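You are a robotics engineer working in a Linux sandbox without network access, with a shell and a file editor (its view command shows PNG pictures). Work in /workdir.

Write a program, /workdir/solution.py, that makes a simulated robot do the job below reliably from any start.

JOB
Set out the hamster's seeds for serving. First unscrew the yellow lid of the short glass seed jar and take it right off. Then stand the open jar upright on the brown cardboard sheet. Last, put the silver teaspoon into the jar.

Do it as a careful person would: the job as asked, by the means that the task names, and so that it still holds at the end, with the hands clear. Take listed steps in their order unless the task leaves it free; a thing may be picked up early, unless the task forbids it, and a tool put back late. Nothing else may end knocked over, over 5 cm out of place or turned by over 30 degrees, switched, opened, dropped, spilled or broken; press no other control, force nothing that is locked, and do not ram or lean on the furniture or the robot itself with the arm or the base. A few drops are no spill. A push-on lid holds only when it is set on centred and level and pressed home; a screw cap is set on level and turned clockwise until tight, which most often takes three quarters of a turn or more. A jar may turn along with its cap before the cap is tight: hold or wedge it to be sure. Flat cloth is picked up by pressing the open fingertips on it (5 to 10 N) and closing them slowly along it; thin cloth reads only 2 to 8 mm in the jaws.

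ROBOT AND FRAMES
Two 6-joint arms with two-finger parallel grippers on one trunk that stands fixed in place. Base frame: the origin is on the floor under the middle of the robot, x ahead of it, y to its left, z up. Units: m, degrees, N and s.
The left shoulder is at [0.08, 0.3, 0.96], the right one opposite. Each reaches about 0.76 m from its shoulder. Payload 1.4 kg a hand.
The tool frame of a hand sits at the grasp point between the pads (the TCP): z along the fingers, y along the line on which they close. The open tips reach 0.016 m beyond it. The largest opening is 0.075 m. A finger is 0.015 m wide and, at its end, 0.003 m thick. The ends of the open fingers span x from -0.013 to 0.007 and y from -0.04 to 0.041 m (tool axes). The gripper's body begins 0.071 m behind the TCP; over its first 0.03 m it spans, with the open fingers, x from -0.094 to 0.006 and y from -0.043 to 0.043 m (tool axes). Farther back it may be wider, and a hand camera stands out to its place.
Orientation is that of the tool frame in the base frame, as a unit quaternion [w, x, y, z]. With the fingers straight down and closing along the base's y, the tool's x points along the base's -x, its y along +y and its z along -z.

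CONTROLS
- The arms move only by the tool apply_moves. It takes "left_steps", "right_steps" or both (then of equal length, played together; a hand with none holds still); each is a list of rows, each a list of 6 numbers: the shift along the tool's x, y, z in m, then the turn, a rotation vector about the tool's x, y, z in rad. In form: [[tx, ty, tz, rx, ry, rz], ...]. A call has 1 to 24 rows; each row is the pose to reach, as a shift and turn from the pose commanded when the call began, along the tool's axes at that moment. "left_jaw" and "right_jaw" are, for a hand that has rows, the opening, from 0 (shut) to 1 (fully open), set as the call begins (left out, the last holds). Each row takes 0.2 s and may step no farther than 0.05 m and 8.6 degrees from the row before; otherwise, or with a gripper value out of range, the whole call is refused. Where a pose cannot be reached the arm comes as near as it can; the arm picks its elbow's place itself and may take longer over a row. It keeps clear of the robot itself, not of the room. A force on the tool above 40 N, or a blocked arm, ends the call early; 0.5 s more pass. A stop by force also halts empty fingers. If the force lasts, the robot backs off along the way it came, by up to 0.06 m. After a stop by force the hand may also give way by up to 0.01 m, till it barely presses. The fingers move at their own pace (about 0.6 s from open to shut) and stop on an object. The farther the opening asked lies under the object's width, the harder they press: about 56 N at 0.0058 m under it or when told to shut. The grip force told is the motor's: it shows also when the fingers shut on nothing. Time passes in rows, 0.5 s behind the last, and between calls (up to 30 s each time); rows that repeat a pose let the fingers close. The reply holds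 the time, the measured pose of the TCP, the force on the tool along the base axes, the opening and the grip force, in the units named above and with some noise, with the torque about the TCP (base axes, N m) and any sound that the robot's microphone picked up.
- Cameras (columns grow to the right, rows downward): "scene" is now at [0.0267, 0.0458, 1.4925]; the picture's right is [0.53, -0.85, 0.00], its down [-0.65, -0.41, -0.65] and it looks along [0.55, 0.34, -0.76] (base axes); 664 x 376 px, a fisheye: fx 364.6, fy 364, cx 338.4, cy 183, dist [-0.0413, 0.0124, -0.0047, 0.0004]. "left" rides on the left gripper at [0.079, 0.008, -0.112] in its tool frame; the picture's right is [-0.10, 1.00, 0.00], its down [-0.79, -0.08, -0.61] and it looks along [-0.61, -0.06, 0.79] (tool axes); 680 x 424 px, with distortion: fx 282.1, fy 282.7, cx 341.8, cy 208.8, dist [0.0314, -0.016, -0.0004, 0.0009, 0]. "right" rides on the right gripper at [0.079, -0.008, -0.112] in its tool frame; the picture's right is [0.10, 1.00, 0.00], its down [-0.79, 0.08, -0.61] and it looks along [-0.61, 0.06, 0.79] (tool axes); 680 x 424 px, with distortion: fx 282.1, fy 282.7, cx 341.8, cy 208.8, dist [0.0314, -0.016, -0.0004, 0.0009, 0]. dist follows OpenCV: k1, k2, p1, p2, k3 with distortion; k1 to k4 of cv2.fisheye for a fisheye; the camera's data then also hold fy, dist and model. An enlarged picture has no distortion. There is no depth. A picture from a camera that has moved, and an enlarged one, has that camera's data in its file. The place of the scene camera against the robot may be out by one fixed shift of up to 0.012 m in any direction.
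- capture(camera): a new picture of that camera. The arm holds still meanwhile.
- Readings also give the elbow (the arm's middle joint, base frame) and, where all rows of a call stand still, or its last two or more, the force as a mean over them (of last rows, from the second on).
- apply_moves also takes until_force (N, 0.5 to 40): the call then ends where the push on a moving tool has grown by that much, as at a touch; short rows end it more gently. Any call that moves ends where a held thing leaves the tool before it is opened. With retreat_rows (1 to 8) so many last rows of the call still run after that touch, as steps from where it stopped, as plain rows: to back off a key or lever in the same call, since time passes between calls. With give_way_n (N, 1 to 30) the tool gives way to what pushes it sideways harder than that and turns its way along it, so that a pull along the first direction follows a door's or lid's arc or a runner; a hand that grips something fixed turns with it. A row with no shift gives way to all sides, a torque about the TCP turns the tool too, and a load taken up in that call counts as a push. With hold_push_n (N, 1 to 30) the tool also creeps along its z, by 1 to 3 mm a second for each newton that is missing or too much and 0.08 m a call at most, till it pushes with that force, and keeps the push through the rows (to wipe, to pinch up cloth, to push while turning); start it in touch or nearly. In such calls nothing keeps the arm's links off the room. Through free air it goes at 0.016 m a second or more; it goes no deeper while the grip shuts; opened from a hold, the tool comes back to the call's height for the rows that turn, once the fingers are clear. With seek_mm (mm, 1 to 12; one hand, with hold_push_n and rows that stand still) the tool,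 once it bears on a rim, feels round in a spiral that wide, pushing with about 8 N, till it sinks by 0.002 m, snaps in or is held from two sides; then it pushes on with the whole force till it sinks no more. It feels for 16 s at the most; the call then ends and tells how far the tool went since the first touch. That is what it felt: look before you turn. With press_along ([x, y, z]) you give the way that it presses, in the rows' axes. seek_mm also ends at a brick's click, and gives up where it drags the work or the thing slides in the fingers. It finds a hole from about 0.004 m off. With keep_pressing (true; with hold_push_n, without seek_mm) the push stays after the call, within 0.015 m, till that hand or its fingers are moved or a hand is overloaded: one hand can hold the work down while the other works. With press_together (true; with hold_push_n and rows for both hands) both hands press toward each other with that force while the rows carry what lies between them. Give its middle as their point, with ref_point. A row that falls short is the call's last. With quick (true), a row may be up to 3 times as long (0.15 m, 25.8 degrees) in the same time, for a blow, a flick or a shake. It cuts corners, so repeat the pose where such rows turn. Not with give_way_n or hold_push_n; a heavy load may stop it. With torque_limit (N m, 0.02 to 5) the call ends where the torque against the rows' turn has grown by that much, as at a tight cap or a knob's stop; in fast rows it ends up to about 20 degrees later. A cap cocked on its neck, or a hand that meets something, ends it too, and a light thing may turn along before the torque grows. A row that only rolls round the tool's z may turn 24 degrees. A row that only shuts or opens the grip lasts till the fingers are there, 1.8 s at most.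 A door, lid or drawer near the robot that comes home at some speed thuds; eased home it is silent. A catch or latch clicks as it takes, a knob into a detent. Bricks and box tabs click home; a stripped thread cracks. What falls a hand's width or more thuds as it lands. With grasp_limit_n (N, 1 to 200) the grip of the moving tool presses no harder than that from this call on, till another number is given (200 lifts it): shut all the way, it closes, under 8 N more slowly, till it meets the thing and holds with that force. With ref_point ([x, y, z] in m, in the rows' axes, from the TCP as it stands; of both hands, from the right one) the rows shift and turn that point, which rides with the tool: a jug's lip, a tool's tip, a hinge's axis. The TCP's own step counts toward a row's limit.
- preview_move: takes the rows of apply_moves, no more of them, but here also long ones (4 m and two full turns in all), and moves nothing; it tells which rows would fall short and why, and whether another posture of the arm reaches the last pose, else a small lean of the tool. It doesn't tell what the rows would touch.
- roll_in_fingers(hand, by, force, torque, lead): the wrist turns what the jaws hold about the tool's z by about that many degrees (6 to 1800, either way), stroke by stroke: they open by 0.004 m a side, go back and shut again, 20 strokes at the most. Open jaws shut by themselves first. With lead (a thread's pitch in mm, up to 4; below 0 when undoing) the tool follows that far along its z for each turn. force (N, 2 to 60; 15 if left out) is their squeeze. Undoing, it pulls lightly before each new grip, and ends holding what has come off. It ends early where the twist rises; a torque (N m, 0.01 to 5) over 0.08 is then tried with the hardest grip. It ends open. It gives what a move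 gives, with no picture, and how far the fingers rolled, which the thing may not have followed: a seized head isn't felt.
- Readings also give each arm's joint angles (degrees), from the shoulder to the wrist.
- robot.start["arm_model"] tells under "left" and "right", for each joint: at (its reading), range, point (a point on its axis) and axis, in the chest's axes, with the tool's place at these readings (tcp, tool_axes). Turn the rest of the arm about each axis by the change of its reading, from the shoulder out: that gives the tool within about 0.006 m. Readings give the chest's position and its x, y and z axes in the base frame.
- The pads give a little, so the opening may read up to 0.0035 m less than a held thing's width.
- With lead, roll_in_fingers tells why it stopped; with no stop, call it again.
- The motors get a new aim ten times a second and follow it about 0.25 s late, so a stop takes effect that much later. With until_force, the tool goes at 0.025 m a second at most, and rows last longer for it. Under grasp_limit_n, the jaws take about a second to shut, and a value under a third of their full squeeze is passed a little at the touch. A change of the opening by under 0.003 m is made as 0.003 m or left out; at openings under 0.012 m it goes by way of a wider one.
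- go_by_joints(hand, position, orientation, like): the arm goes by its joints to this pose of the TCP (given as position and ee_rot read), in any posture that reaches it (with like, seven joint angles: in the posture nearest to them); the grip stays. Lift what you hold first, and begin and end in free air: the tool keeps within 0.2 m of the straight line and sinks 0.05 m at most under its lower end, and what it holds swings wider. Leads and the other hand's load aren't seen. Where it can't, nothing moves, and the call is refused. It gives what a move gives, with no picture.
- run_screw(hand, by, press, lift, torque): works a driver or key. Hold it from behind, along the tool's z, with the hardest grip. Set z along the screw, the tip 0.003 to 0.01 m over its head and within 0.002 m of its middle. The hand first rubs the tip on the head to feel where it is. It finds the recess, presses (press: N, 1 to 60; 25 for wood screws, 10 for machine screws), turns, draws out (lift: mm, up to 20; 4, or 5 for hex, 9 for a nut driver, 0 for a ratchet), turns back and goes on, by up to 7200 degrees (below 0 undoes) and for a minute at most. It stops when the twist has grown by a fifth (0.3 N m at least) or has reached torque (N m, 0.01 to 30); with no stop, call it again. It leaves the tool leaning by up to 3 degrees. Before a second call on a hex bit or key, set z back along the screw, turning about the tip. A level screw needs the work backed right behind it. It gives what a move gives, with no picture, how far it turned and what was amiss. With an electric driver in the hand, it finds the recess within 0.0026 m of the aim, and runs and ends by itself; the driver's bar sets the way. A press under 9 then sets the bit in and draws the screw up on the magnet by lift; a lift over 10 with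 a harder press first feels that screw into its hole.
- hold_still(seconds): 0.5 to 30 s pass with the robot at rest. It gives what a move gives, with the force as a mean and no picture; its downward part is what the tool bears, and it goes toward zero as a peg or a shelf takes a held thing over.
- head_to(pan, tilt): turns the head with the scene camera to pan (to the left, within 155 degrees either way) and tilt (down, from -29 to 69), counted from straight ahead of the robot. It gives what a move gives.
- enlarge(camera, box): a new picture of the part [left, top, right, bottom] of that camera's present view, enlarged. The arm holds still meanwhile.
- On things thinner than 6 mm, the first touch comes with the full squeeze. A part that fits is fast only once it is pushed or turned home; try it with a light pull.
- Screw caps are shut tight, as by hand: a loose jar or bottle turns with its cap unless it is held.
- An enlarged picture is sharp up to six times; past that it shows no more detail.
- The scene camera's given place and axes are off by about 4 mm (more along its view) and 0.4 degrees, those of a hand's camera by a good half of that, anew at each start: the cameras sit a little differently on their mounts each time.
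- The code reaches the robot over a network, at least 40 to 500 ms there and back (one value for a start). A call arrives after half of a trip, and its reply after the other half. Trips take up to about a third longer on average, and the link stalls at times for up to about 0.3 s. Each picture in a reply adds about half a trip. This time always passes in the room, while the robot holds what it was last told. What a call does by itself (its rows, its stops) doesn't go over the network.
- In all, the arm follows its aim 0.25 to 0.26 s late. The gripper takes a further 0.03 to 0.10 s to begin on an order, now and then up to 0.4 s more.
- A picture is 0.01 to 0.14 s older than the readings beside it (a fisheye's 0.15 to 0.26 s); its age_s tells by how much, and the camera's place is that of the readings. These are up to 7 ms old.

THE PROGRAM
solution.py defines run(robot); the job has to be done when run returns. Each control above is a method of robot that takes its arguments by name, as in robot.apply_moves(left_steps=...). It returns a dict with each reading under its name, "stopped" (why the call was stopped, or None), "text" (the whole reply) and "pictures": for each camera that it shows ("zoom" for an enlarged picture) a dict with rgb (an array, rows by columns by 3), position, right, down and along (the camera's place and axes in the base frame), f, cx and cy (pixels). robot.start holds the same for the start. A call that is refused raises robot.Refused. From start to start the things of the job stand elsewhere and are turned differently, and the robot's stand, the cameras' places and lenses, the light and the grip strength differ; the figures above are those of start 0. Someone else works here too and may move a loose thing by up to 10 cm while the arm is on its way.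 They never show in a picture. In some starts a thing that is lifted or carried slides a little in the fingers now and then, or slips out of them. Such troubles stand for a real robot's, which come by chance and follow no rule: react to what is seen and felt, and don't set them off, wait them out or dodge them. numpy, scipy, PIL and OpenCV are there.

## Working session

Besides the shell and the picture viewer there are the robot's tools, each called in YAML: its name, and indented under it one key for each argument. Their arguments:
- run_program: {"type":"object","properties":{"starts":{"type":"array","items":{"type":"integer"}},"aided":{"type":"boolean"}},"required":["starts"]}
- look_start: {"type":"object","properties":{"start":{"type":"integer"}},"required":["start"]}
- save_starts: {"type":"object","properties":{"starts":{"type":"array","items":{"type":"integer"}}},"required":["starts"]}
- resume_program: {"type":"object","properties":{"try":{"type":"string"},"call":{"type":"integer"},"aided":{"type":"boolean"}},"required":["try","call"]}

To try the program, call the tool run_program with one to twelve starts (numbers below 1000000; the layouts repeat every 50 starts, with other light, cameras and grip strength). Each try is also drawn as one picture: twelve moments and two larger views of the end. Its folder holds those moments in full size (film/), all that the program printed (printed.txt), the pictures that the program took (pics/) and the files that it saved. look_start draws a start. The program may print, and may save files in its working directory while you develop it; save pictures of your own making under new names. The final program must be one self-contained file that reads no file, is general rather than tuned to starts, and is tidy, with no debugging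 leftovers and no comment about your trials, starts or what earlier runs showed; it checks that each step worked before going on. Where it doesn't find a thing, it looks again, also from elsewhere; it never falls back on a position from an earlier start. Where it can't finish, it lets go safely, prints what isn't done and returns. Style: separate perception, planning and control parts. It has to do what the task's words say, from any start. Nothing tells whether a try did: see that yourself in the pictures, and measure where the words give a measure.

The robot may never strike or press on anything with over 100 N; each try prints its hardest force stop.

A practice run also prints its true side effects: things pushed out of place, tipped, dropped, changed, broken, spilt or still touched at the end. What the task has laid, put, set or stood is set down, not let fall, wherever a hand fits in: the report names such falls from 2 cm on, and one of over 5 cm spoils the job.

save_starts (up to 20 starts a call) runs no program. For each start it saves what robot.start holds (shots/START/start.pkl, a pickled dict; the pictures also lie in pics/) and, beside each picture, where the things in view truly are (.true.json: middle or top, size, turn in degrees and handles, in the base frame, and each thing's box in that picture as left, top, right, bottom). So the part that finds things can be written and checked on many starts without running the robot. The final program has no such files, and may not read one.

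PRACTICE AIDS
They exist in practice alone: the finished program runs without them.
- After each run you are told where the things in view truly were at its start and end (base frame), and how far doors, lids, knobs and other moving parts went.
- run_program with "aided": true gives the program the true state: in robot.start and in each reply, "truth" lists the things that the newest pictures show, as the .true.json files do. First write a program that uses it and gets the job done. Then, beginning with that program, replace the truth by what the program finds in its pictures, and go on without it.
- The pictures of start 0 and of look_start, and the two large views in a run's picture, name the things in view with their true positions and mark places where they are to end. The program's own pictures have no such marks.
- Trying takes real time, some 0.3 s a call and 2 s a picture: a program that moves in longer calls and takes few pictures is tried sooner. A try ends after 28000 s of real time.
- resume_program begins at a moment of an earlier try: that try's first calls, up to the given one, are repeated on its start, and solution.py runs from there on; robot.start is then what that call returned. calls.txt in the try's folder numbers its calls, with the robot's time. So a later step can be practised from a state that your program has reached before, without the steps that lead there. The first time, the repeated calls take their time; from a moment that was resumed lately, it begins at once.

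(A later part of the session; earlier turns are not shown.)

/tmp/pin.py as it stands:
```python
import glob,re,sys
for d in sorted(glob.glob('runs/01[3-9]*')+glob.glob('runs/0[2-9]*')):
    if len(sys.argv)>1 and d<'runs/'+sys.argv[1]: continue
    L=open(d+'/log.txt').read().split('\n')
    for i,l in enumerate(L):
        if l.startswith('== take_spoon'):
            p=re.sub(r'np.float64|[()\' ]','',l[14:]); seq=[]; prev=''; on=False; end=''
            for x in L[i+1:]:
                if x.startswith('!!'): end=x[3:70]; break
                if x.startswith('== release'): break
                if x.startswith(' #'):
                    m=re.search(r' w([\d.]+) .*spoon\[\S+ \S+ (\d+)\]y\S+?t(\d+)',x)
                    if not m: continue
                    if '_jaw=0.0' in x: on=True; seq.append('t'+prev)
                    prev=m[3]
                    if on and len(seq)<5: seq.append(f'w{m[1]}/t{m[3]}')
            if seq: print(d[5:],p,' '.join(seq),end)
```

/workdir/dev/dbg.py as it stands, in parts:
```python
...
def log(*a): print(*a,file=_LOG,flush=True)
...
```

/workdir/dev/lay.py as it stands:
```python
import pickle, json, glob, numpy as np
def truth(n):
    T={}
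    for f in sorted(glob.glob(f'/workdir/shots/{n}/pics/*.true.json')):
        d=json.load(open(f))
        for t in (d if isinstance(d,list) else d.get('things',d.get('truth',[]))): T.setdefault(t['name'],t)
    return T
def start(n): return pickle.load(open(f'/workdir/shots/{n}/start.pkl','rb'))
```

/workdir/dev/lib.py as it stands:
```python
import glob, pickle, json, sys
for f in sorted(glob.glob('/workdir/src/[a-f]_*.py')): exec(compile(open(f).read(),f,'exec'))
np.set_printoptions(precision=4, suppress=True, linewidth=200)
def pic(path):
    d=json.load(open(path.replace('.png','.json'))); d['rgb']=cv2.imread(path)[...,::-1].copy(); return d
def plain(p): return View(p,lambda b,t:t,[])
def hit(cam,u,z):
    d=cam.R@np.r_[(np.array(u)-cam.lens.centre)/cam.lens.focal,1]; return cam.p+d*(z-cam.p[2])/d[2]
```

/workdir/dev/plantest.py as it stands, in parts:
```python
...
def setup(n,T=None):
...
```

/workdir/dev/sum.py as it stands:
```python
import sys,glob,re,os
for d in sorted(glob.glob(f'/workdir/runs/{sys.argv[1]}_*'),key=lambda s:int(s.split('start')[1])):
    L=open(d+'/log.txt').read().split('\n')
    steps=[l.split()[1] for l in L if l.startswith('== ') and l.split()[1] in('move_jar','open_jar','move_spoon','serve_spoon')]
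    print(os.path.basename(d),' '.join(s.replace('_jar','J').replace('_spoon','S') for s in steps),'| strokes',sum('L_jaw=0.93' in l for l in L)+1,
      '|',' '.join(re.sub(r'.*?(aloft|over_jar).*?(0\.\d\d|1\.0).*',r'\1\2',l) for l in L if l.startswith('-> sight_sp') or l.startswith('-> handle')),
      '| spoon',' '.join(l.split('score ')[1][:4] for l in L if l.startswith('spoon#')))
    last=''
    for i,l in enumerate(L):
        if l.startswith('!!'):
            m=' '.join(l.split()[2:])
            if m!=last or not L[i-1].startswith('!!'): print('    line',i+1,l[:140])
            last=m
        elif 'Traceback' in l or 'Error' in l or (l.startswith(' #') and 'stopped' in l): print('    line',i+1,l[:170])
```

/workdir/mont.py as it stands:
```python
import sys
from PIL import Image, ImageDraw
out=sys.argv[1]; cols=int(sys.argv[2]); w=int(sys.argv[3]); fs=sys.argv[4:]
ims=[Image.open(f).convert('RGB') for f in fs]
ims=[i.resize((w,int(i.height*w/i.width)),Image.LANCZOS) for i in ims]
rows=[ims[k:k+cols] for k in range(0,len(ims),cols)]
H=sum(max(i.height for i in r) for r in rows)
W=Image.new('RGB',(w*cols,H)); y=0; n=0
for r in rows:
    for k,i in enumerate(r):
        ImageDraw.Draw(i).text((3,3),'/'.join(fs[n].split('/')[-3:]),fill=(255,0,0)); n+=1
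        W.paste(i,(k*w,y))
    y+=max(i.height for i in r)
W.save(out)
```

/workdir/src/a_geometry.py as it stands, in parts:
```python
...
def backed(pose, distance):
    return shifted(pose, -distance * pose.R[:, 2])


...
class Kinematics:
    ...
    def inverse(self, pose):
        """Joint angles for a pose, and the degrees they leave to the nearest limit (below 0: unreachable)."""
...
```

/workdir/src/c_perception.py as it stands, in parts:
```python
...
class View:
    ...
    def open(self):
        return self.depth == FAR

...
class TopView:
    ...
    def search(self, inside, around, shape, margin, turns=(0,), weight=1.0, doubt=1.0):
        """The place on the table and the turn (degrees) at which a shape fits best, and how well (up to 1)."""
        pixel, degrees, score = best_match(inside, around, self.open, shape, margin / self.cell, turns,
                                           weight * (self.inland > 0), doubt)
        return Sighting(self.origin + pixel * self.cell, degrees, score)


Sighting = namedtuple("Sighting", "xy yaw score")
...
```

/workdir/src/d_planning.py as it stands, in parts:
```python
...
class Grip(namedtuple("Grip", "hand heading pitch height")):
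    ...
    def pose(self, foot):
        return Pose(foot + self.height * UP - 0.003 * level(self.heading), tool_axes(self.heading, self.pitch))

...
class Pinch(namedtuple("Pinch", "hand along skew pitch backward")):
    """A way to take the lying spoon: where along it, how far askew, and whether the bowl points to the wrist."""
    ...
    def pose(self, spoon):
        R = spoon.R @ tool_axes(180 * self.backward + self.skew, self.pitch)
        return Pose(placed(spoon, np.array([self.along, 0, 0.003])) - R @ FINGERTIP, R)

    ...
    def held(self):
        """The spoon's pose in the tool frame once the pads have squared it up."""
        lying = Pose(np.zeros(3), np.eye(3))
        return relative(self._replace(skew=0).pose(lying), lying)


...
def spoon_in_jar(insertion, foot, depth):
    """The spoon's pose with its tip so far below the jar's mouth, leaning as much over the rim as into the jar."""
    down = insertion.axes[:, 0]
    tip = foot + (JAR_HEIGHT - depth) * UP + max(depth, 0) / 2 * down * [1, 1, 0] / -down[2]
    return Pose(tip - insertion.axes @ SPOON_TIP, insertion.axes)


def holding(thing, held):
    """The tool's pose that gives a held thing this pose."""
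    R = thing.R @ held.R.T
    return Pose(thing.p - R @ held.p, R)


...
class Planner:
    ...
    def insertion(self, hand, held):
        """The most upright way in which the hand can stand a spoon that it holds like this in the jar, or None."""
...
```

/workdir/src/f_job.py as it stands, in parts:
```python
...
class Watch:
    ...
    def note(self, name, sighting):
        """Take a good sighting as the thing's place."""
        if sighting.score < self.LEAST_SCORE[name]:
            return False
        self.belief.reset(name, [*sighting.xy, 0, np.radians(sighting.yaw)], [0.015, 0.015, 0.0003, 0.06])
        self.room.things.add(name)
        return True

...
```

run_program:
  starts: [25,70,52,53,54,55,56,57]
  aided: true

```text
start 25: the program ran to its end; ended at 366 s after 223 calls; force stops 0; side effects: none; picture: runs/018_start25/film.png
truly, at the start (base frame, m): seed jar middle [0.42, -0.079, 0.799], turned -150.0 degrees; cardboard offcut middle [0.563, 0.264, 0.752], turned -107.0 degrees; teaspoon middle [0.561, 0.029, 0.757], turned 83.0 degrees; seed jar lid middle [0.42, -0.079, 0.844], turned -150.0 degrees; lantern switch middle [0.712, 0.27, 0.798], turned to -11.0 degrees (shut -11.0, open 11.0); speed dial middle [0.712, 0.363, 0.802], turned to 0.0 degrees (shut -120.0, open 120.0); belt switch middle [0.712, 0.418, 0.798], turned to -11.0 degrees (shut -11.0, open 11.0); water dish middle [0.7, 0.18, 0.765], turned -90.0 degrees; lap reset button middle [0.764, 0.284, 0.814], slid to -0.0 (shut 0.0, open 0.002); sponge middle [0.7, 0.07, 0.766]
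truly, at the end (base frame, m): seed jar middle [0.566, 0.266, 0.803], turned -111.0 degrees; cardboard offcut middle [0.564, 0.264, 0.752], turned -108.0 degrees; teaspoon middle [0.567, 0.255, 0.831], turned 117.0 degrees
truly, parts that move: lantern switch turns from -11 (shut) to 11 (open) degrees: -11 at the start, -11 to -11 on the way, -11 at the end; speed dial turns from -120 (shut) to 120 (open) degrees: 0 at the start, 0 to 0 on the way, 0 at the end; belt switch turns from -11 (shut) to 11 (open) degrees: -11 at the start, -11 to -11 on the way, -11 at the end; lap reset button slides from 0 (shut) to 2 (open) mm: -0 at the start, -0 to -0 on the way, -0 at the end; direction lever turns from -24 (shut) to 24 (open) degrees: -24 at the start, -24 to -24 on the way, -24 at the end
Starting over, as the spoon is not where it was.
Starting over, as the left hand cannot reach its goal.
Starting over, as the left hand cannot reach its goal.
Done: the open jar stands on the cardboard sheet with the teaspoon in it.

start 70: the program ran to its end; ended at 556 s after 269 calls; force stops 0; side effects: none; picture: runs/018_start70/film.png
truly, at the start (base frame, m): seed jar middle [0.531, -0.108, 0.799], turned 13.0 degrees; cardboard offcut middle [0.619, 0.277, 0.752], turned 46.0 degrees; teaspoon middle [0.671, -0.064, 0.757], turned -115.0 degrees; seed jar lid middle [0.531, -0.108, 0.844], turned 13.0 degrees; direction lever middle [0.754, 0.311, 0.814], turned to -24.0 degrees (shut -24.0, open 24.0); lantern switch middle [0.762, 0.27, 0.798], turned to -11.0 degrees (shut -11.0, open 11.0); speed dial middle [0.762, 0.363, 0.802], turned to 0.0 degrees (shut -120.0, open 120.0); water dish middle [0.75, 0.18, 0.765], turned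 -90.0 degrees; belt switch middle [0.762, 0.418, 0.798], turned to -11.0 degrees (shut -11.0, open 11.0); lap reset button middle [0.814, 0.284, 0.814], slid to -0.0 (shut 0.0, open 0.002); sponge middle [0.75, 0.07, 0.766]
truly, at the end (base frame, m): seed jar middle [0.63, 0.269, 0.803], turned 48.0 degrees; cardboard offcut middle [0.619, 0.277, 0.752], turned 46.0 degrees; teaspoon middle [0.633, 0.259, 0.827], turned 110.0 degrees; seed jar lid middle [0.492, 0.089, 0.757], turned -50.0 degrees
truly, parts that move: direction lever turns from -24 (shut) to 24 (open) degrees: -24 at the start, -24 to -24 on the way, -24 at the end; lantern switch turns from -11 (shut) to 11 (open) degrees: -11 at the start, -11 to -11 on the way, -11 at the end; speed dial turns from -120 (shut) to 120 (open) degrees: 0 at the start, 0 to 0 on the way, 0 at the end; belt switch turns from -11 (shut) to 11 (open) degrees: -11 at the start, -11 to -11 on the way, -11 at the end; lap reset button slides from 0 (shut) to 2 (open) mm: -0 at the start, -0 to -0 on the way, -0 at the end; spray bottle trigger turns from 0 (shut) to 20 (open) degrees: -0 at the start, -0 to -0 on the way, -0 at the end
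Starting over, as the left arm was stopped: stopped in row 5 (left hand): the held thing left the tool; the commanded pose is now the measured one.
Starting over, as the spoon slipped out of the left hand.
Starting over, as the left hand missed the spoon.
Done: the open jar stands on the cardboard sheet with the teaspoon in it.

start 52: the program ran to its end; ended at 415 s after 207 calls; force stops 0; side effects: none; picture: runs/018_start52/film.png
truly, at the start (base frame, m): seed jar middle [0.618, -0.142, 0.799], turned -81.0 degrees; cardboard offcut middle [0.566, 0.234, 0.752], turned -45.0 degrees; teaspoon middle [0.478, -0.008, 0.757], turned 113.0 degrees; seed jar lid middle [0.618, -0.142, 0.844], turned -81.0 degrees; direction lever middle [0.754, 0.261, 0.814], turned to -24.0 degrees (shut -24.0, open 24.0); speed dial middle [0.762, 0.313, 0.802], turned to 0.0 degrees (shut -120.0, open 120.0); belt switch middle [0.762, 0.368, 0.798], turned to -11.0 degrees (shut -11.0, open 11.0); lantern switch middle [0.762, 0.22, 0.798], turned to -11.0 degrees (shut -11.0, open 11.0); water dish middle [0.75, 0.13, 0.765], turned -90.0 degrees; lap reset button middle [0.814, 0.234, 0.814], slid to -0.0 (shut 0.0, open 0.002)
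truly, at the end (base frame, m): seed jar middle [0.568, 0.235, 0.803], turned -39.0 degrees; cardboard offcut middle [0.566, 0.234, 0.752], turned -45.0 degrees; teaspoon middle [0.569, 0.24, 0.827], turned -27.0 degrees
truly, parts that move: direction lever turns from -24 (shut) to 24 (open) degrees: -24 at the start, -24 to -24 on the way, -24 at the end; speed dial turns from -120 (shut) to 120 (open) degrees: 0 at the start, 0 to 0 on the way, 0 at the end; belt switch turns from -11 (shut) to 11 (open) degrees: -11 at the start, -11 to -11 on the way, -11 at the end; lantern switch turns from -11 (shut) to 11 (open) degrees: -11 at the start, -11 to -11 on the way, -11 at the end; lap reset button slides from 0 (shut) to 2 (open) mm: -0 at the start, -0 to -0 on the way, -0 at the end; spray bottle trigger turns from 0 (shut) to 20 (open) degrees: -0 at the start, -0 to -0 on the way, -0 at the end
Starting over, as the spoon is not where it was.
Done: the open jar stands on the cardboard sheet with the teaspoon in it.

start 53: the program ran to its end; ended at 355 s after 212 calls; force stops 0; side effects: none; picture: runs/018_start53/film.png
truly, at the start (base frame, m): seed jar middle [0.588, -0.108, 0.799], turned 161.0 degrees; cardboard offcut middle [0.487, 0.227, 0.752], turned 118.0 degrees; teaspoon middle [0.475, 0.063, 0.757], turned -135.0 degrees; seed jar lid middle [0.588, -0.108, 0.844], turned 161.0 degrees; direction lever middle [0.704, 0.261, 0.814], turned to -24.0 degrees (shut -24.0, open 24.0); speed dial middle [0.712, 0.313, 0.802], turned to 0.0 degrees (shut -120.0, open 120.0); belt switch middle [0.712, 0.368, 0.798], turned to -11.0 degrees (shut -11.0, open 11.0); lantern switch middle [0.712, 0.22, 0.798],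 turned to -11.0 degrees (shut -11.0, open 11.0); water dish middle [0.7, 0.13, 0.765], turned -90.0 degrees; lap reset button middle [0.764, 0.234, 0.814], slid to -0.0 (shut 0.0, open 0.002); sponge middle [0.7, 0.02, 0.766]
truly, at the end (base frame, m): seed jar middle [0.492, 0.235, 0.803], turned -151.0 degrees; cardboard offcut middle [0.488, 0.227, 0.752], turned 118.0 degrees; teaspoon middle [0.587, 0.253, 0.759], turned -129.0 degrees
truly, parts that move: direction lever turns from -24 (shut) to 24 (open) degrees: -24 at the start, -24 to -24 on the way, -24 at the end; speed dial turns from -120 (shut) to 120 (open) degrees: 0 at the start, 0 to 0 on the way, 0 at the end; belt switch turns from -11 (shut) to 11 (open) degrees: -11 at the start, -11 to -11 on the way, -11 at the end; lantern switch turns from -11 (shut) to 11 (open) degrees: -11 at the start, -11 to -11 on the way, -11 at the end; lap reset button slides from 0 (shut) to 2 (open) mm: -0 at the start, -0 to -0 on the way, -0 at the end; spray bottle trigger turns from 0 (shut) to 20 (open) degrees: -0 at the start, -0 to -0 on the way, -0 at the end
Starting over, as the right arm was stopped: stopped in row 3 (right hand): the held thing left the tool; the commanded pose is now the measured one.
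Starting over, as the spoon slipped out of the left hand.
Starting over, as the spoon slipped out of the left hand.
Done: the open jar stands on the cardboard sheet with the teaspoon in it.

start 54: the program ran to its end; ended at 319 s after 192 calls; force stops 0; side effects: none; picture: runs/018_start54/film.png
truly, at the start (base frame, m): seed jar middle [0.492, -0.077, 0.799], turned 94.0 degrees; cardboard offcut middle [0.504, 0.111, 0.752], turned 126.0 degrees; teaspoon middle [0.642, -0.047, 0.757], turned -156.0 degrees; seed jar lid middle [0.492, -0.077, 0.844], turned 94.0 degrees; direction lever middle [0.754, 0.311, 0.814], turned to -24.0 degrees (shut -24.0, open 24.0); lantern switch middle [0.762, 0.27, 0.798], turned to -11.0 degrees (shut -11.0, open 11.0); speed dial middle [0.762, 0.363, 0.802], turned to 0.0 degrees (shut -120.0, open 120.0); water dish middle [0.75, 0.18, 0.765], turned -90.0 degrees; lap reset button middle [0.814, 0.284, 0.814], slid to -0.0 (shut 0.0, open 0.002); sponge middle [0.75, 0.07, 0.766]
truly, at the end (base frame, m): seed jar middle [0.508, 0.109, 0.803], turned 114.0 degrees; cardboard offcut middle [0.504, 0.111, 0.752], turned 126.0 degrees; teaspoon middle [0.508, 0.119, 0.831], turned -78.0 degrees
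truly, parts that move: direction lever turns from -24 (shut) to 24 (open) degrees: -24 at the start, -24 to -24 on the way, -24 at the end; lantern switch turns from -11 (shut) to 11 (open) degrees: -11 at the start, -11 to -11 on the way, -11 at the end; speed dial turns from -120 (shut) to 120 (open) degrees: 0 at the start, 0 to 0 on the way, 0 at the end; lap reset button slides from 0 (shut) to 2 (open) mm: -0 at the start, -0 to -0 on the way, -0 at the end; belt switch turns from -11 (shut) to 11 (open) degrees: -11 at the start, -11 to -11 on the way, -11 at the end; spray bottle trigger turns from 0 (shut) to 20 (open) degrees: -0 at the start, -0 to -0 on the way, -0 at the end
Starting over, as the spoon is not where it was.
Done: the open jar stands on the cardboard sheet with the teaspoon in it.

start 55: the program ran to its end; ended at 269 s after 149 calls; force stops 0; side effects: none; picture: runs/018_start55/film.png
truly, at the start (base frame, m): seed jar middle [0.473, -0.101, 0.799], turned -133.0 degrees; cardboard offcut middle [0.536, 0.173, 0.752], turned 19.0 degrees; teaspoon middle [0.542, 0.026, 0.757], turned 8.0 degrees; seed jar lid middle [0.473, -0.101, 0.844], turned -133.0 degrees; lantern switch middle [0.712, 0.27, 0.798], turned to -11.0 degrees (shut -11.0, open 11.0); speed dial middle [0.712, 0.363, 0.802], turned to 0.0 degrees (shut -120.0, open 120.0); water dish middle [0.7, 0.18, 0.765], turned -90.0 degrees; lap reset button middle [0.764, 0.284, 0.814], slid to -0.0 (shut 0.0, open 0.002); sponge middle [0.7, 0.07, 0.766]
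truly, at the end (base frame, m): seed jar middle [0.539, 0.176, 0.803], turned -104.0 degrees; cardboard offcut middle [0.536, 0.173, 0.752], turned 19.0 degrees; teaspoon middle [0.538, 0.171, 0.831], turned 124.0 degrees
truly, parts that move: lantern switch turns from -11 (shut) to 11 (open) degrees: -11 at the start, -11 to -11 on the way, -11 at the end; speed dial turns from -120 (shut) to 120 (open) degrees: 0 at the start, 0 to 0 on the way, 0 at the end; lap reset button slides from 0 (shut) to 2 (open) mm: -0 at the start, -0 to -0 on the way, -0 at the end; direction lever turns from -24 (shut) to 24 (open) degrees: -24 at the start, -24 to -24 on the way, -24 at the end; belt switch turns from -11 (shut) to 11 (open) degrees: -11 at the start, -11 to -11 on the way, -11 at the end; spray bottle trigger turns from 0 (shut) to 20 (open) degrees: -0 at the start, -0 to -0 on the way, -0 at the end
Done: the open jar stands on the cardboard sheet with the teaspoon in it.

start 56: the program ran to its end; ended at 437 s after 271 calls; force stops 0; side effects: none; picture: runs/018_start56/film.png
truly, at the start (base frame, m): seed jar middle [0.62, -0.109, 0.799], turned 13.0 degrees; cardboard offcut middle [0.508, 0.114, 0.752], turned 104.0 degrees; teaspoon middle [0.5, -0.054, 0.757], turned -59.0 degrees; seed jar lid middle [0.62, -0.109, 0.844], turned 13.0 degrees; direction lever middle [0.754, 0.261, 0.814], turned to -24.0 degrees (shut -24.0, open 24.0); speed dial middle [0.762, 0.313, 0.802], turned to 0.0 degrees (shut -120.0, open 120.0); belt switch middle [0.762, 0.368, 0.798], turned to -11.0 degrees (shut -11.0, open 11.0); lantern switch middle [0.762, 0.22, 0.798], turned to -11.0 degrees (shut -11.0, open 11.0); water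 dish middle [0.75, 0.13, 0.765], turned -90.0 degrees; lap reset button middle [0.814, 0.234, 0.814], slid to -0.0 (shut 0.0, open 0.002)
truly, at the end (base frame, m): seed jar middle [0.515, 0.107, 0.803], turned 79.0 degrees; cardboard offcut middle [0.507, 0.113, 0.752], turned 103.0 degrees; teaspoon middle [0.488, -0.026, 0.757], turned -19.0 degrees
truly, parts that move: direction lever turns from -24 (shut) to 24 (open) degrees: -24 at the start, -24 to -24 on the way, -24 at the end; speed dial turns from -120 (shut) to 120 (open) degrees: 0 at the start, 0 to 0 on the way, 0 at the end; belt switch turns from -11 (shut) to 11 (open) degrees: -11 at the start, -11 to -11 on the way, -11 at the end; lantern switch turns from -11 (shut) to 11 (open) degrees: -11 at the start, -11 to -11 on the way, -11 at the end; lap reset button slides from 0 (shut) to 2 (open) mm: -0 at the start, -0 to -0 on the way, -0 at the end; spray bottle trigger turns from 0 (shut) to 20 (open) degrees: -0 at the start, -0 to -0 on the way, -0 at the end
Starting over, as the spoon slipped out of the left hand.
Starting over, as the jar slipped out of the left hand.
Starting over, as the jar slipped out of the left hand.
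Starting over, as the jar is not where it was.
Starting over, as the spoon slipped out of the left hand.
Not finished: the spoon is not in the jar.

start 57: the program ran to its end; ended at 326 s after 190 calls; force stops 0; side effects: none; picture: runs/018_start57/film.png
truly, at the start (base frame, m): seed jar middle [0.398, -0.063, 0.799], turned 118.0 degrees; cardboard offcut middle [0.497, 0.162, 0.752], turned 16.0 degrees; teaspoon middle [0.485, -0.071, 0.757], turned -102.0 degrees; seed jar lid middle [0.398, -0.063, 0.844], turned 118.0 degrees; direction lever middle [0.654, 0.261, 0.814], turned to -24.0 degrees (shut -24.0, open 24.0); speed dial middle [0.662, 0.313, 0.802], turned to 0.0 degrees (shut -120.0, open 120.0); belt switch middle [0.662, 0.368, 0.798], turned to -11.0 degrees (shut -11.0, open 11.0); lantern switch middle [0.662, 0.22, 0.798], turned to -11.0 degrees (shut -11.0, open 11.0); water dish middle [0.65, 0.13, 0.765], turned -90.0 degrees; lap reset button middle [0.714, 0.234, 0.814], slid to -0.0 (shut 0.0, open 0.002); sponge middle [0.65, 0.02, 0.766]; dusting brush middle [0.83, 0.302, 0.831], turned -91.0 degrees; brush pot middle [0.83, 0.32, 0.793], turned -90.0 degrees
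truly, at the end (base frame, m): seed jar middle [0.497, 0.165, 0.803], turned 134.0 degrees; cardboard offcut middle [0.497, 0.162, 0.752], turned 16.0 degrees; teaspoon middle [0.5, 0.155, 0.826], turned 114.0 degrees; seed jar lid middle [0.398, -0.152, 0.757], turned 30.0 degrees; belt switch middle [0.662, 0.368, 0.798], turned to -11.0 degrees (shut -11.0, open 11.0); speed dial middle [0.662, 0.313, 0.802], turned to 0.0 degrees (shut -120.0, open 120.0); direction lever middle [0.654, 0.261, 0.814], turned to -24.0 degrees (shut -24.0, open 24.0)
truly, parts that move: direction lever turns from -24 (shut) to 24 (open) degrees: -24 at the start, -24 to -24 on the way, -24 at the end; speed dial turns from -120 (shut) to 120 (open) degrees: 0 at the start, 0 to 0 on the way, 0 at the end; belt switch turns from -11 (shut) to 11 (open) degrees: -11 at the start, -11 to -11 on the way, -11 at the end; lantern switch turns from -11 (shut) to 11 (open) degrees: -11 at the start, -11 to -11 on the way, -11 at the end; lap reset button slides from 0 (shut) to 2 (open) mm: -0 at the start, -0 to -0 on the way, -0 at the end; spray bottle trigger turns from 0 (shut) to 20 (open) degrees: -0 at the start, -0 to -0 on the way, -0 at the end
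Done: the open jar stands on the cardboard sheet with the teaspoon in it.
```

```bash
cd /workdir; python3 dev/sum.py 018 | cut -c1-200; python3 /tmp/pin.py 018 | cut -c1-170; tail -22 runs/018_start53/log.txt | cut -c1-200
```

```text
018_start25 openJ moveJ openJ moveJ serveS moveS serveS serveS | strokes 4 | aloft0.68 aloft0.80 aloft0.78 over_jar1.0 | spoon 0.93 0.93 0.94 0.93 0.95 0.04 0.82 0.93 0.75 0.78 0.90 0.78
    line 195 !! take_spoon the spoon is not where it was
    line 238 !! serve_spoon the left hand cannot reach its goal
    line 297 !! release the left hand cannot reach its goal
018_start52 openJ moveJ openJ moveJ serveS serveS | strokes 6 | aloft0.75 aloft0.75 over_jar1.0 | spoon 0.96 0.97 0.97 0.96 0.87 0.23 0.96 0.87 0.77
    line 240 !! take_spoon the spoon is not where it was
018_start53 openJ moveJ openJ moveJ openJ moveJ serveS serveS | strokes 5 | over_jar0.71 | spoon 0.98 0.98 0.98 0.98 0.98 0.92 0.76 0.99 0.96 0.78
    line 57  #21 33s R=3 p[583 -102 822] d[-9 -0 -16] h20 F[-1 0 0] T-0.02 w52.4 jar[577 -111 799]y158t0 stopped in row 3 (right hand): the held thing left the tool; the commanded po
    line 58 !! move_jar the right arm was stopped: stopped in row 3 (right hand): the held thing left the tool; the commanded pose is now the measured o
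    line 297  #181 305s L=24 p[523 105 820] d[-1 -9 0] h34 F[-1 0 0] T0.0 w0.0 jar[492 235 803]y-151t0 spoon[490 74 757]y-139t13 stopped in row 5 (left hand): the held thing left the 
    line 298 !! aim_spoon the spoon slipped out of the left hand
    line 332  #205 345s L=24 p[555 182 962] d[-0 -9 3] h-30 F[1 -1 0] T-0.04 w0.0 jar[492 235 803]y-151t0 spoon[587 253 759]y-129t15 stopped in row 21 (left hand): the held thing left
    line 333 !! aim_spoon the spoon slipped out of the left hand
018_start54 openJ moveJ serveS moveS serveS moveS serveS | strokes 4 | aloft0.54 aloft0.57 over_jar1.0 | spoon 0.94 0.95 0.97 0.86 0.34 0.96 0.86 0.75 0.96 0.87 0.72
    line 149 !! take_spoon the spoon is not where it was
018_start55 openJ moveJ serveS | strokes 4 | aloft0.62 over_jar0.99 | spoon 0.98 0.98 0.98 0.97 0.65
018_start56 openJ moveS openJ moveJ openJ moveS moveJ moveJ moveJ moveJ serveS | strokes 5 |  | spoon 0.92 0.93 0.72 0.84 0.87 0.86 0.92 0.65 0.99 0.77 0.77 0.98 0.93 0.65
    line 46  #25 37s L=13 p[565 101 812] d[3 6 -3] h-43 F[0 0 -1] T0.01 w0.0 spoon[546 42 759]y-57t13 stopped in row 8 (left hand): the held thing left the tool; the commanded pose i
    line 47 !! lay_down the spoon slipped out of the left hand
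    line 283  #178 294s L=24 p[509 -66 850] d[7 9 -1] h-38 F[0 -1 0] T-0.03 w48.7 jar[491 -77 801]y13t7 stopped in row 9 (left hand): the held thing left the tool; the commanded pose 
    line 284 !! move_jar the jar slipped out of the left hand
    line 313  #198 327s L=15 p[510 -2 829] d[5 9 -0] h-33 F[-1 1 0] T-0.02 w44.6 jar[468 3 802]y50t9 stopped in row 6 (left hand): the held thing left the tool; the commanded pose is 
    line 314 !! move_jar the jar slipped out of the left hand
    line 339 !! approach the jar is not where it was
    line 414  #268 429s L=24 p[477 7 846] d[8 5 -3] h-9 F[-1 -1 0] T0.0 w0.0 jar[515 107 803]y79t0 spoon[488 -26 757]y-19t5 stopped in row 8 (left hand): the held thing left the tool;
    line 415 !! aim_spoon the spoon slipped out of the left hand
018_start57 openJ moveJ openJ moveJ serveS | strokes 6 | aloft0.65 aloft0.72 over_jar1.0 | spoon 0.89 0.95 0.97 0.97 0.94 0.67 0.61
018_start70 openJ openJ moveJ serveS moveS serveS serveS serveS | strokes 4 | aloft0.55 aloft0.73 over_jar0.99 | spoon 0.90 0.90 0.91 0.89 0.85 0.65 0.96 0.92 0.68 0.93 0.93 0.73 0.90 0.87 0.75
    line 45  #37 72s L=5 p[540 -90 869] d[11 18 -12] h-34 F[-1 0 0] T0.0 w0.0 jar[528 -106 800]y14t1 lid[528 -107 845]y72t1 stopped in row 5 (left hand): the held thing left the tool
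    line 46 !! unscrew the left arm was stopped: stopped in row 5 (left hand): the held thing left the tool; the commanded pose is now the measured one
    line 263  #203 415s L=24 p[496 39 814] d[5 18 -8] h-69 F[-1 0 -2] T-0.06 w0.0 jar[630 269 803]y48t0 spoon[486 -30 757]y-83t18 stopped in row 5 (left hand): the held thing left the
    line 264 !! aim_spoon the spoon slipped out of the left hand
    line 297 !! take_spoon the left hand missed the spoon
018_start25 left,-0.045,0,70,True t13 w1.2/t87 w1.2/t84 w1.2/t98 w1.2/t98 serve_spoon the left hand cannot reach its goal
018_start25 left,-0.045,0,70,True t13 w7.0/t1 w7.0/t2 w7.0/t71 w7.0/t71 
018_start52 right,-0.045,0,90,True t0 w7.9/t2 w7.9/t2 w7.9/t65 w7.9/t90 
018_start53 left,-0.045,0,90,True t0 w7.9/t1 w7.9/t2 w0.0/t13 aim_spoon the spoon slipped out of the left hand
018_start53 left,-0.045,0,90,True t13 w7.7/t12 w7.7/t10 w0.0/t15 aim_spoon the spoon slipped out of the left hand
018_start54 right,-0.02,0,60,True t18 w5.0/t30 w5.0/t31 w4.8/t33 w4.8/t33 
018_start54 right,-0.045,0,70,True t18 w6.9/t6 w6.9/t6 w6.9/t69 w6.9/t69 
018_start55 left,-0.045,0,60,False t0 w7.5/t10 w7.5/t11 w7.3/t88 w7.3/t92 
018_start56 left,-0.02,0,70,False t0 w6.2/t2 w6.2/t2 w0.0/t13 lay_down the spoon slipped out of the left hand
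018_start56 left,-0.02,0,70,False t13 w5.6/t9 w5.6/t10 w5.6/t9 w5.6/t9 
018_start56 left,-0.045,0,70,False t0 w7.4/t0 w7.4/t1 w0.0/t5 aim_spoon the spoon slipped out of the left hand
018_start57 left,-0.045,0,60,False t0 w7.7/t7 w7.7/t6 w7.7/t24 w7.9/t87 
018_start70 right,0.005,-15,43,True t5 w4.3/t25 w4.3/t24 w4.3/t25 w4.3/t26 
018_start70 left,-0.045,0,60,False t5 w7.9/t2 w7.9/t1 w0.0/t18 aim_spoon the spoon slipped out of the left hand
018_start70 left,-0.045,0,60,False t18 w0.0/t18 take_spoon the left hand missed the spoon
018_start70 left,-0.045,0,60,False t18 w7.5/t20 w1.6/t88 w1.6/t47 w1.5/t90 
 #201 335s L=3 p[518 102 766] d[-1 -9 -1] h41 F[0 0 3] T-0.02 w40.0 spoon[490 74 757]y-139t13  
 #202 336s L=3 p[518 103 766] d[-1 -9 -1] h41 F[-1 0 5] T-0.01 w40.0 spoon[490 74 757]y-139t13  
-> lower True
 #203 338s L=2 L_jaw=0.0 gl=200.0 p[511 109 766] d[-1 -9 -1] h41 F[-1 1 5] T-0.04 w7.7 spoon[476 87 757]y-139t12  
 #204 340s L=6 p[519 104 788] d[-1 -9 -3] h41 F[-5 3 -2] T-0.05 w7.7 spoon[484 84 781]y-139t10  
== aim_spoon
 #205 345s L=24 p[555 182 962] d[-0 -9 3] h-30 F[1 -1 0] T-0.04 w0.0 jar[492 235 803]y-151t0 spoon[587 253 759]y-129t15 stopped in row 21 (left hand): the held thing left the tool; the commanded pose 
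!! aim_spoon the spoon slipped out of the left hand
!! serve_spoon the spoon slipped out of the left hand
== withdraw
== release
 #206 346s L=2 L_jaw=1.0 gl=200.0 p[555 182 962] d[-0 -9 3] h-30 F[0 0 0] T0.01 w74.8 jar[492 235 803]y-151t0 spoon[587 253 759]y-129t15  
 #207 349s L=8 p[513 231 997] d[1 -7 3] h-29 F[4 0 1] T0.08 w74.8 jar[492 235 803]y-151t0 spoon[587 253 759]y-129t15  
 #208 352s L=14 p[268 421 951] d[6 -2 1] h-0 F[-1 -2 -1] T0.04 w74.8 jar[492 235 803]y-151t0 spoon[587 253 759]y-129t15  
== survey
note jar [496 236] y0 score 0.99 err[4 1] y-151
note sheet [489 228] y120 score 0.56 err[1 1] y118
look#210 scene s0.9 sheet0.84 jar1.00 table1.00 table1.00 jar[493 236] err[1 1] 
look#211 scene s1.3 sheet0.81 jar1.00 table1.00 jar[493 236] err[1 1] 
note lid [564 -90] y0 score 0.94 err[1 0] y125
note spoon [590 252] y235 score 0.47 err[3 -1] y-129
-> handle_over_jar 0.71729255
```

```bash
cd /workdir; for s in 53 56 70; do echo "--- $s"; grep -B2 "stopped in row" runs/018_start$s/log.txt | grep "^ #" | sed 's/stopped in row/SIR/; s/; the commanded.*//' | cut -c1-190; done
```

```text
--- 53
 #19 30s R=3 p[576 -105 802] d[-10 -0 -15] h20 F[0 0 -3] T-0.06 w64.0 jar[583 -108 799]y161t1  
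 #20 31s R=3 p[571 -106 804] d[-10 -0 -15] h21 F[3 0 -4] T0.01 w64.0 jar[578 -110 800]y161t3  
 #21 33s R=3 p[583 -102 822] d[-9 -0 -16] h20 F[-1 0 0] T-0.02 w52.4 jar[577 -111 799]y158t0 SIR 3 (right hand): the held thing left the tool
 #180 303s L=6 p[500 99 783] d[-1 -9 -1] h43 F[0 1 -2] T0.02 w7.9 spoon[468 73 775]y-135t2  
 #181 305s L=24 p[523 105 820] d[-1 -9 0] h34 F[-1 0 0] T0.0 w0.0 jar[492 235 803]y-151t0 spoon[490 74 757]y-139t13 SIR 5 (left hand): the held thing left the tool
 #204 340s L=6 p[519 104 788] d[-1 -9 -3] h41 F[-5 3 -2] T-0.05 w7.7 spoon[484 84 781]y-139t10  
 #205 345s L=24 p[555 182 962] d[-0 -9 3] h-30 F[1 -1 0] T-0.04 w0.0 jar[492 235 803]y-151t0 spoon[587 253 759]y-129t15 SIR 21 (left hand): the held thing left the tool
--- 56
 #24 34s L=6 p[493 -24 782] d[5 5 -3] h-59 F[-3 1 -2] T0.01 w6.2 spoon[499 -50 773]y-58t2  
 #25 37s L=13 p[565 101 812] d[3 6 -3] h-43 F[0 0 -1] T0.01 w0.0 spoon[546 42 759]y-57t13 SIR 8 (left hand): the held thing left the tool
 #176 290s L=5 p[490 -127 809] d[8 9 -2] h-45 F[1 -2 -5] T0.01 w65.1 jar[477 -132 805]y10t4  
 #177 291s L=5 p[496 -131 828] d[8 9 -2] h-45 F[2 -2 -4] T-0.05 w65.1 jar[481 -137 824]y10t1  
 #178 294s L=24 p[509 -66 850] d[7 9 -1] h-38 F[0 -1 0] T-0.03 w48.7 jar[491 -77 801]y13t7 SIR 9 (left hand): the held thing left the tool
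 #196 324s L=3 p[494 -75 812] d[7 9 -1] h-41 F[1 -3 -4] T0.0 w64.5 jar[482 -81 809]y11t1  
 #197 325s L=2 p[497 -76 816] d[7 9 -1] h-41 F[2 -2 -5] T0.0 w64.5 jar[484 -82 812]y11t0  
 #198 327s L=15 p[510 -2 829] d[5 9 -0] h-33 F[-1 1 0] T-0.02 w44.6 jar[468 3 802]y50t9 SIR 6 (left hand): the held thing left the tool
 #267 426s L=6 p[475 -6 785] d[6 4 -3] h-38 F[2 -2 -2] T0.0 w7.4 spoon[504 -40 776]y-38t1  
 #268 429s L=24 p[477 7 846] d[8 5 -3] h-9 F[-1 -1 0] T0.0 w0.0 jar[515 107 803]y79t0 spoon[488 -26 757]y-19t5 SIR 8 (left hand): the held thing left the tool
--- 70
 #35 65s L=2 L_jaw=0.0 gl=200.0 p[542 -94 847] d[12 14 -14] h-95 F[-1 0 1] T0.11 w54.8 jar[532 -109 799]y13t0 lid[532 -109 844]y13t0  
 #36 69s L=14 p[536 -96 853] d[11 18 -13] h-36 F[0 1 -3] T-0.13 w54.8 jar[530 -109 799]y13t1 lid[530 -109 845]y72t1  
 #37 72s L=5 p[540 -90 869] d[11 18 -12] h-34 F[-1 0 0] T0.0 w0.0 jar[528 -106 800]y14t1 lid[528 -107 845]y72t1 SIR 5 (left hand): the held thing left the tool
 #202 413s L=6 p[481 17 786] d[6 18 -7] h-88 F[1 0 -2] T-0.05 w7.9 spoon[476 -46 777]y-92t1  
 #203 415s L=24 p[496 39 814] d[5 18 -8] h-69 F[-1 0 -2] T-0.06 w0.0 jar[630 269 803]y48t0 spoon[486 -30 757]y-83t18 SIR 5 (left hand): the held thing left the tool
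```

```bash
cd /workdir; sed -n '222,240p;286,300p' runs/018_start25/log.txt | cut -c1-175; sed -n 333,339p runs/018_start56/log.txt | cut -c1-150; d=runs/018_start53; python3 mont.py /tmp/m.jpg 3 620 $d/v210_scene.jpg $d/v211_scene.jpg $(ls $d/pics/*zoom.png | tail -1)
```

```text
 #163 262s L=3 p[537 85 766] d[6 -3 -1] h-97 F[-4 2 4] T0.03 w39.6 spoon[533 122 757]y83t13  
-> lower True
 #164 264s L=2 L_jaw=0.0 gl=200.0 p[540 83 768] d[6 -3 -1] h-97 F[-4 1 3] T0.01 w1.2 spoon[538 119 762]y74t87  
 #165 266s L=6 p[533 86 784] d[6 -4 -1] h-96 F[1 -1 -3] T-0.02 w1.2 spoon[529 123 778]y74t84  
== aim_spoon
 #166 271s L=24 p[631 198 1007] d[0 -1 4] h-57 F[6 -1 -2] T0.07 w1.2 jar[566 266 803]y-111t0 spoon[617 210 976]y102t98  
 #167 273s L=8 p[586 239 989] d[-1 -1 4] h-60 F[0 0 1] T0.05 w1.2 jar[566 266 803]y-111t0 spoon[573 247 956]y95t98  
 #168 275s L=3 p[587 240 976] d[-1 -1 4] h-60 F[-4 -2 1] T0.08 w1.2 jar[566 266 803]y-111t0 spoon[573 247 944]y97t97  
 #169 276s L=2 p[589 241 975] d[-1 -1 4] h-60 F[-1 0 -3] T-0.04 w1.2 jar[566 266 803]y-111t0 spoon[575 249 942]y97t97  
 #170 277s L=2 p[589 242 980] d[-1 -1 4] h-60 F[5 0 -3] T0.0 w1.2 jar[566 266 803]y-111t0 spoon[576 250 947]y97t98  
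look#171 scene s0.6 sheet0.89 jar1.00 jar[576 264] err[10 -2] 
-> sight_spoon_aloft (array([355, 325]), np.float64(0.6883076185688526))
 #172 280s L=3 p[587 239 980] d[-2 -1 5] h-58 F[1 0 2] T-0.05 w1.2 jar[566 266 803]y-111t0 spoon[572 244 946]y106t93  
look#173 scene s0.3 sheet0.89 jar1.00 jar[576 264] err[10 -2] 
-> sight_spoon_aloft (array([373, 337]), np.float64(0.8096287445603634))
 #174 284s L=5 p[589 241 953] d[-2 -1 5] h-58 F[-3 -2 1] T-0.01 w1.2 jar[566 266 803]y-111t0 spoon[574 244 920]y106t93  
!! serve_spoon the left hand cannot reach its goal
== withdraw
== lay_down
 #210 343s L=2 p[588 241 981] d[-0 -1 5] h-60 F[-3 0 -2] T-0.02 w7.0 jar[566 266 803]y-111t0 spoon[572 246 944]y120t71  
look#211 scene s0.6 sheet0.89 jar1.00 jar[576 264] err[10 -2] 
-> sight_spoon_aloft (array([373, 343]), np.float64(0.7824894135965789))
 #212 348s L=5 p[588 240 954] d[-1 -0 5] h-60 F[-2 0 1] T0.0 w7.0 jar[566 266 803]y-111t0 spoon[572 245 916]y120t72  
 #213 348s L=2 p[590 241 956] d[-1 -0 5] h-60 F[-3 -1 1] T0.01 w7.0 jar[566 266 803]y-111t0 spoon[574 246 918]y119t72  
 #214 352s L=16 p[587 251 885] d[-0 -0 5] h-60 F[-3 -2 3] T0.01 w7.0 jar[566 266 803]y-111t0 spoon[571 255 849]y117t72  
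 #215 354s L=4 p[584 253 878] d[-0 -0 4] h-60 F[-1 -1 2] T0.04 w7.0 jar[566 266 803]y-111t0 spoon[569 257 841]y115t72  
 #216 355s L=3 p[581 251 870] d[-0 -0 5] h-60 F[2 0 1] T-0.06 w7.0 jar[566 266 803]y-111t0 spoon[565 257 833]y118t72  
-> lower False
== release
 #217 356s L=2 L_jaw=0.47 gl=200.0 p[580 251 869] d[-0 -0 5] h-60 F[-1 0 0] T0.04 w35.1 jar[566 266 803]y-111t0 spoon[567 255 832]y118t68  
!! release the left hand cannot reach its goal
!! serve_spoon the left hand cannot reach its goal
== withdraw
 #218 362s L=24 p[346 423 918] d[9 2 3] h1 F[4 2 0] T-0.06 w35.1 jar[566 266 803]y-111t0 spoon[567 255 831]y117t68  
 #209 346s L=4 p[420 53 846] d[6 6 1] h-34 F[-2 2 1] T-0.08 w74.4 jar[468 3 802]y50t9  
look#210 left s1.1 sheet1.00 jar0.30 table1.00 table0.45 jar[483 10] err[15 7] {'jar': False, 'sheet': True, 'table': True}
look#211 scene s0.3 jar0.56 table1.00 jar[483 10] err[15 7] 
 #212 348s L=3 p[448 33 831] d[7 7 1] h-34 F[-2 1 2] T0.07 w74.4 jar[468 3 802]y50t9  
look#213 left s0.8 sheet1.00 jar0.15 table1.00 table0.42 jar[483 10] err[15 7] {'jar': False, 'table': True, 'sheet': True}
look#214 scene s0.1 table1.00 jar[483 10] err[15 7] 
!! approach the jar is not where it was
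```

View /tmp/m.jpg

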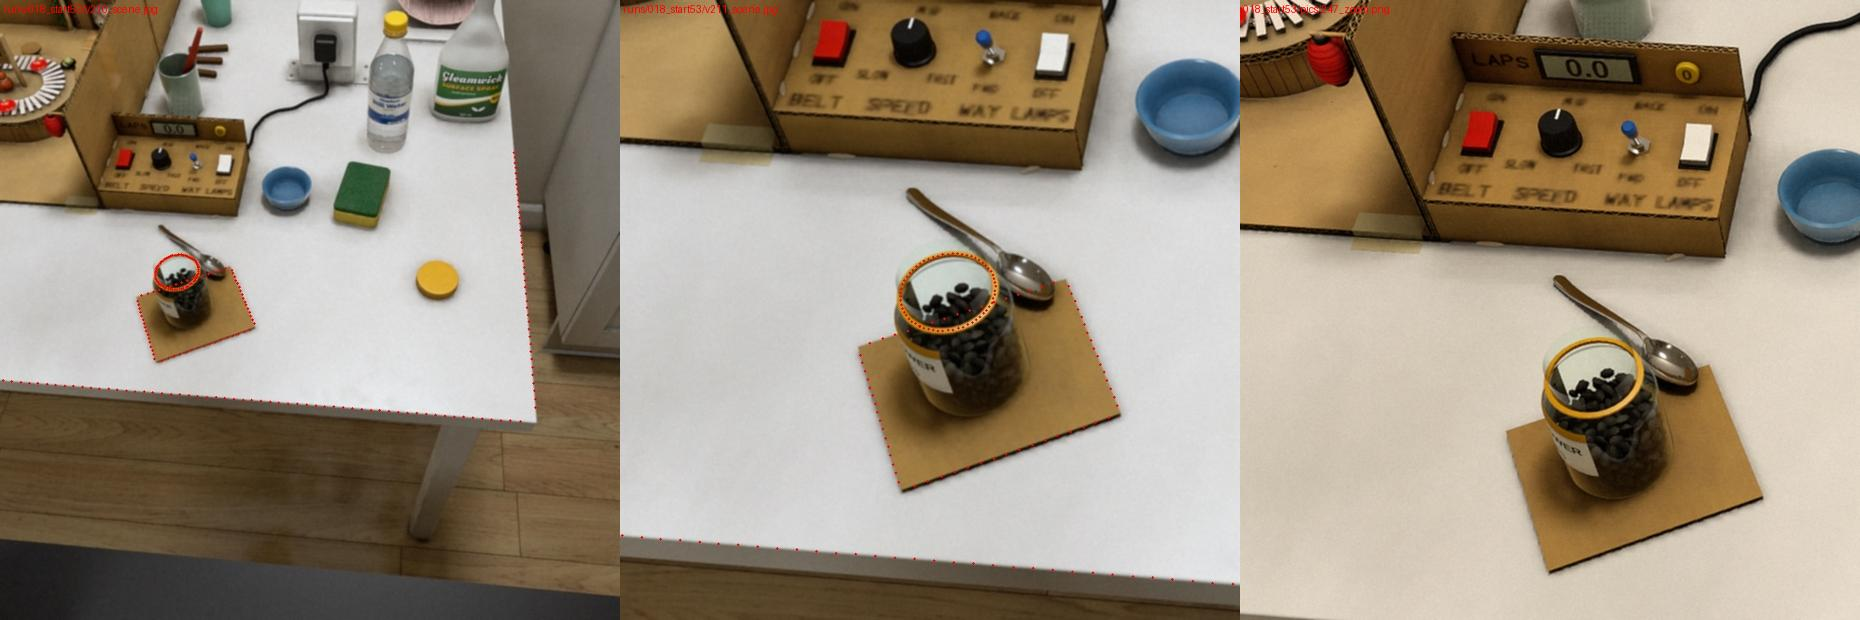

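```bash
cd /workdir; grep -h "handle_over_jar" runs/01[3-8]*/log.txt | awk '{printf "%.2f ", $3}'; echo; cat > /tmp/t.py <<'E'
exec(open('/workdir/dev/plantest.py').read().split("if __name__")[0])
j=setup(25); b=j.belief; p=j.planner; j.watch.note('jar',Sighting([.576,.264],0,1)); b.x[b.index['jar'][2]]=.004
K=j.rig.arms['left'].kinematics; print(K.limits.T, np.linalg.norm(np.diff(K.points[1:4],axis=0),axis=1))
for pi in (Pinch('left',-.045,0,70,True),Pinch('left',-.045,0,90,True),Pinch('left',-.045,0,60,False)):
    I=p.insertion('left',pi.held()); print(pi,I.cost)
    for d in(-.025,0,.05,I.depth):
        P=holding(spoon_in_jar(I,b.pose('jar').p,d),pi.held()); q,s=K.inverse(P); print('  ',d,np.round(q),round(s,1))
    q,s=K.inverse(backed(P,.06)); print('   back',np.round(q),round(s,1))
E
python3 /tmp/t.py
cat > /tmp/sc.py <<'E'
exec(open('/tmp/jc.py').read().split("if __name__")[0])
def scases(pattern):
  """survey overview pictures: dir, file, believed jar xy, true spoon xyz or None"""
  for d in sorted(glob.glob(f'/workdir/runs/{pattern}')):
    if not glob.glob(d+'/calls.txt'): continue
    L=open(d+'/log.txt').read().split('\n'); n=0; seen=set()
    zs=sorted(glob.glob(d+'/pics/*zoom.png')); zi=[int(l.split()[0].strip(':.')) for l in open(d+'/calls.txt') if 'enlarge' in l]
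    for i,l in enumerate(L):
        m=re.match(r'(?: |look|spoon)#(\d+)',l)
        if m: n=int(m[1])
        if l.startswith('== survey'):
            blk='\n'.join(L[i+1:i+10]).split('\n==')[0]
            g=lambda name:re.search(r'note %s \[(-?\d+) (-?\d+)\].*?score ([\d.]+) err\[(-?\d+) (-?\d+)\]'%name,blk)
            J,S,D=g('jar'),g('spoon'),g('lid'); k=[j for j,z in enumerate(zi) if z>n]
            if not(J and S and k and k[0]<len(zs)): continue
            jar=np.array([int(J[1]),int(J[2])])/1000; sp=(np.array([int(S[1]),int(S[2])])-[int(S[4]),int(S[5])])/1000
            key=(*np.round(jar,2),*np.round(sp,2))
            if key in seen: continue
            seen.add(key); lid=np.array([int(D[1]),int(D[2])])/1000 if D and float(D[3])>.55 else None
            yield d,zs[k[0]],jar,lid,(sp if np.linalg.norm(sp-jar)>.035 else None)
C=list(scases('01[3-8]*')); pickle.dump(C,open('/tmp/sc.pkl','wb')); print(len(C),sum(c[4] is None for c in C))
E
python3 /tmp/sc.py
```

```text
1.00 1.00 1.00 1.00 1.00 1.00 1.00 1.00 1.00 1.00 1.00 1.00 1.00 0.94 1.00 0.97 1.00 1.00 1.00 1.00 1.00 1.00 1.00 1.00 1.00 1.00 1.00 1.00 1.00 0.72 1.00 1.00 1.00 1.00 
[[-148.  -88.    2.  -88.    2. -118.]
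 [ 173.  118.  175.   88.  178.  118.]] [0.264  0.2523]
Pinch(hand='left', along=-0.045, skew=0, pitch=70, backward=True) 12.542991298449564
   -0.025 [-11.  38. 104. -58.  19.   6.] 17.1
   0 [-11.  41. 105. -63.  19.   6.] 17.1
   0.05 [-12.  49. 106. -71.  18.   6.] 16.2
   0.086 [-13.  55. 105. -77.  17.   6.] 10.9
   back [-20.  55. 109. -86.  10.  11.] 2.4
Pinch(hand='left', along=-0.045, skew=0, pitch=90, backward=True) -6.541226246184323
   -0.025 [-13.  27. 116. -53.  29.   0.] 26.7
   0 [-13.  31. 117. -59.  29.   0.] 26.7
   0.05 [-13.  40. 118. -68.  29.   0.] 19.9
   0.09 [-13.  47. 118. -75.  29.   0.] 13.1
   back [-21.  45. 124. -79.  21.   0.] 8.8
Pinch(hand='left', along=-0.045, skew=0, pitch=60, backward=False) -9.410401282788158
   -0.025 [-15.  50.  56.  69.  30.  95.] 18.8
   0 [-15.  51.  61.  64.  30.  95.] 22.8
   0.05 [-15.  54.  67.  55.  30.  95.] 22.8
   0.09 [-15.  57.  70.  49.  30.  95.] 22.8
   back [-22.  58.  60.  67.  30.  83.] 20.6
244 34
```

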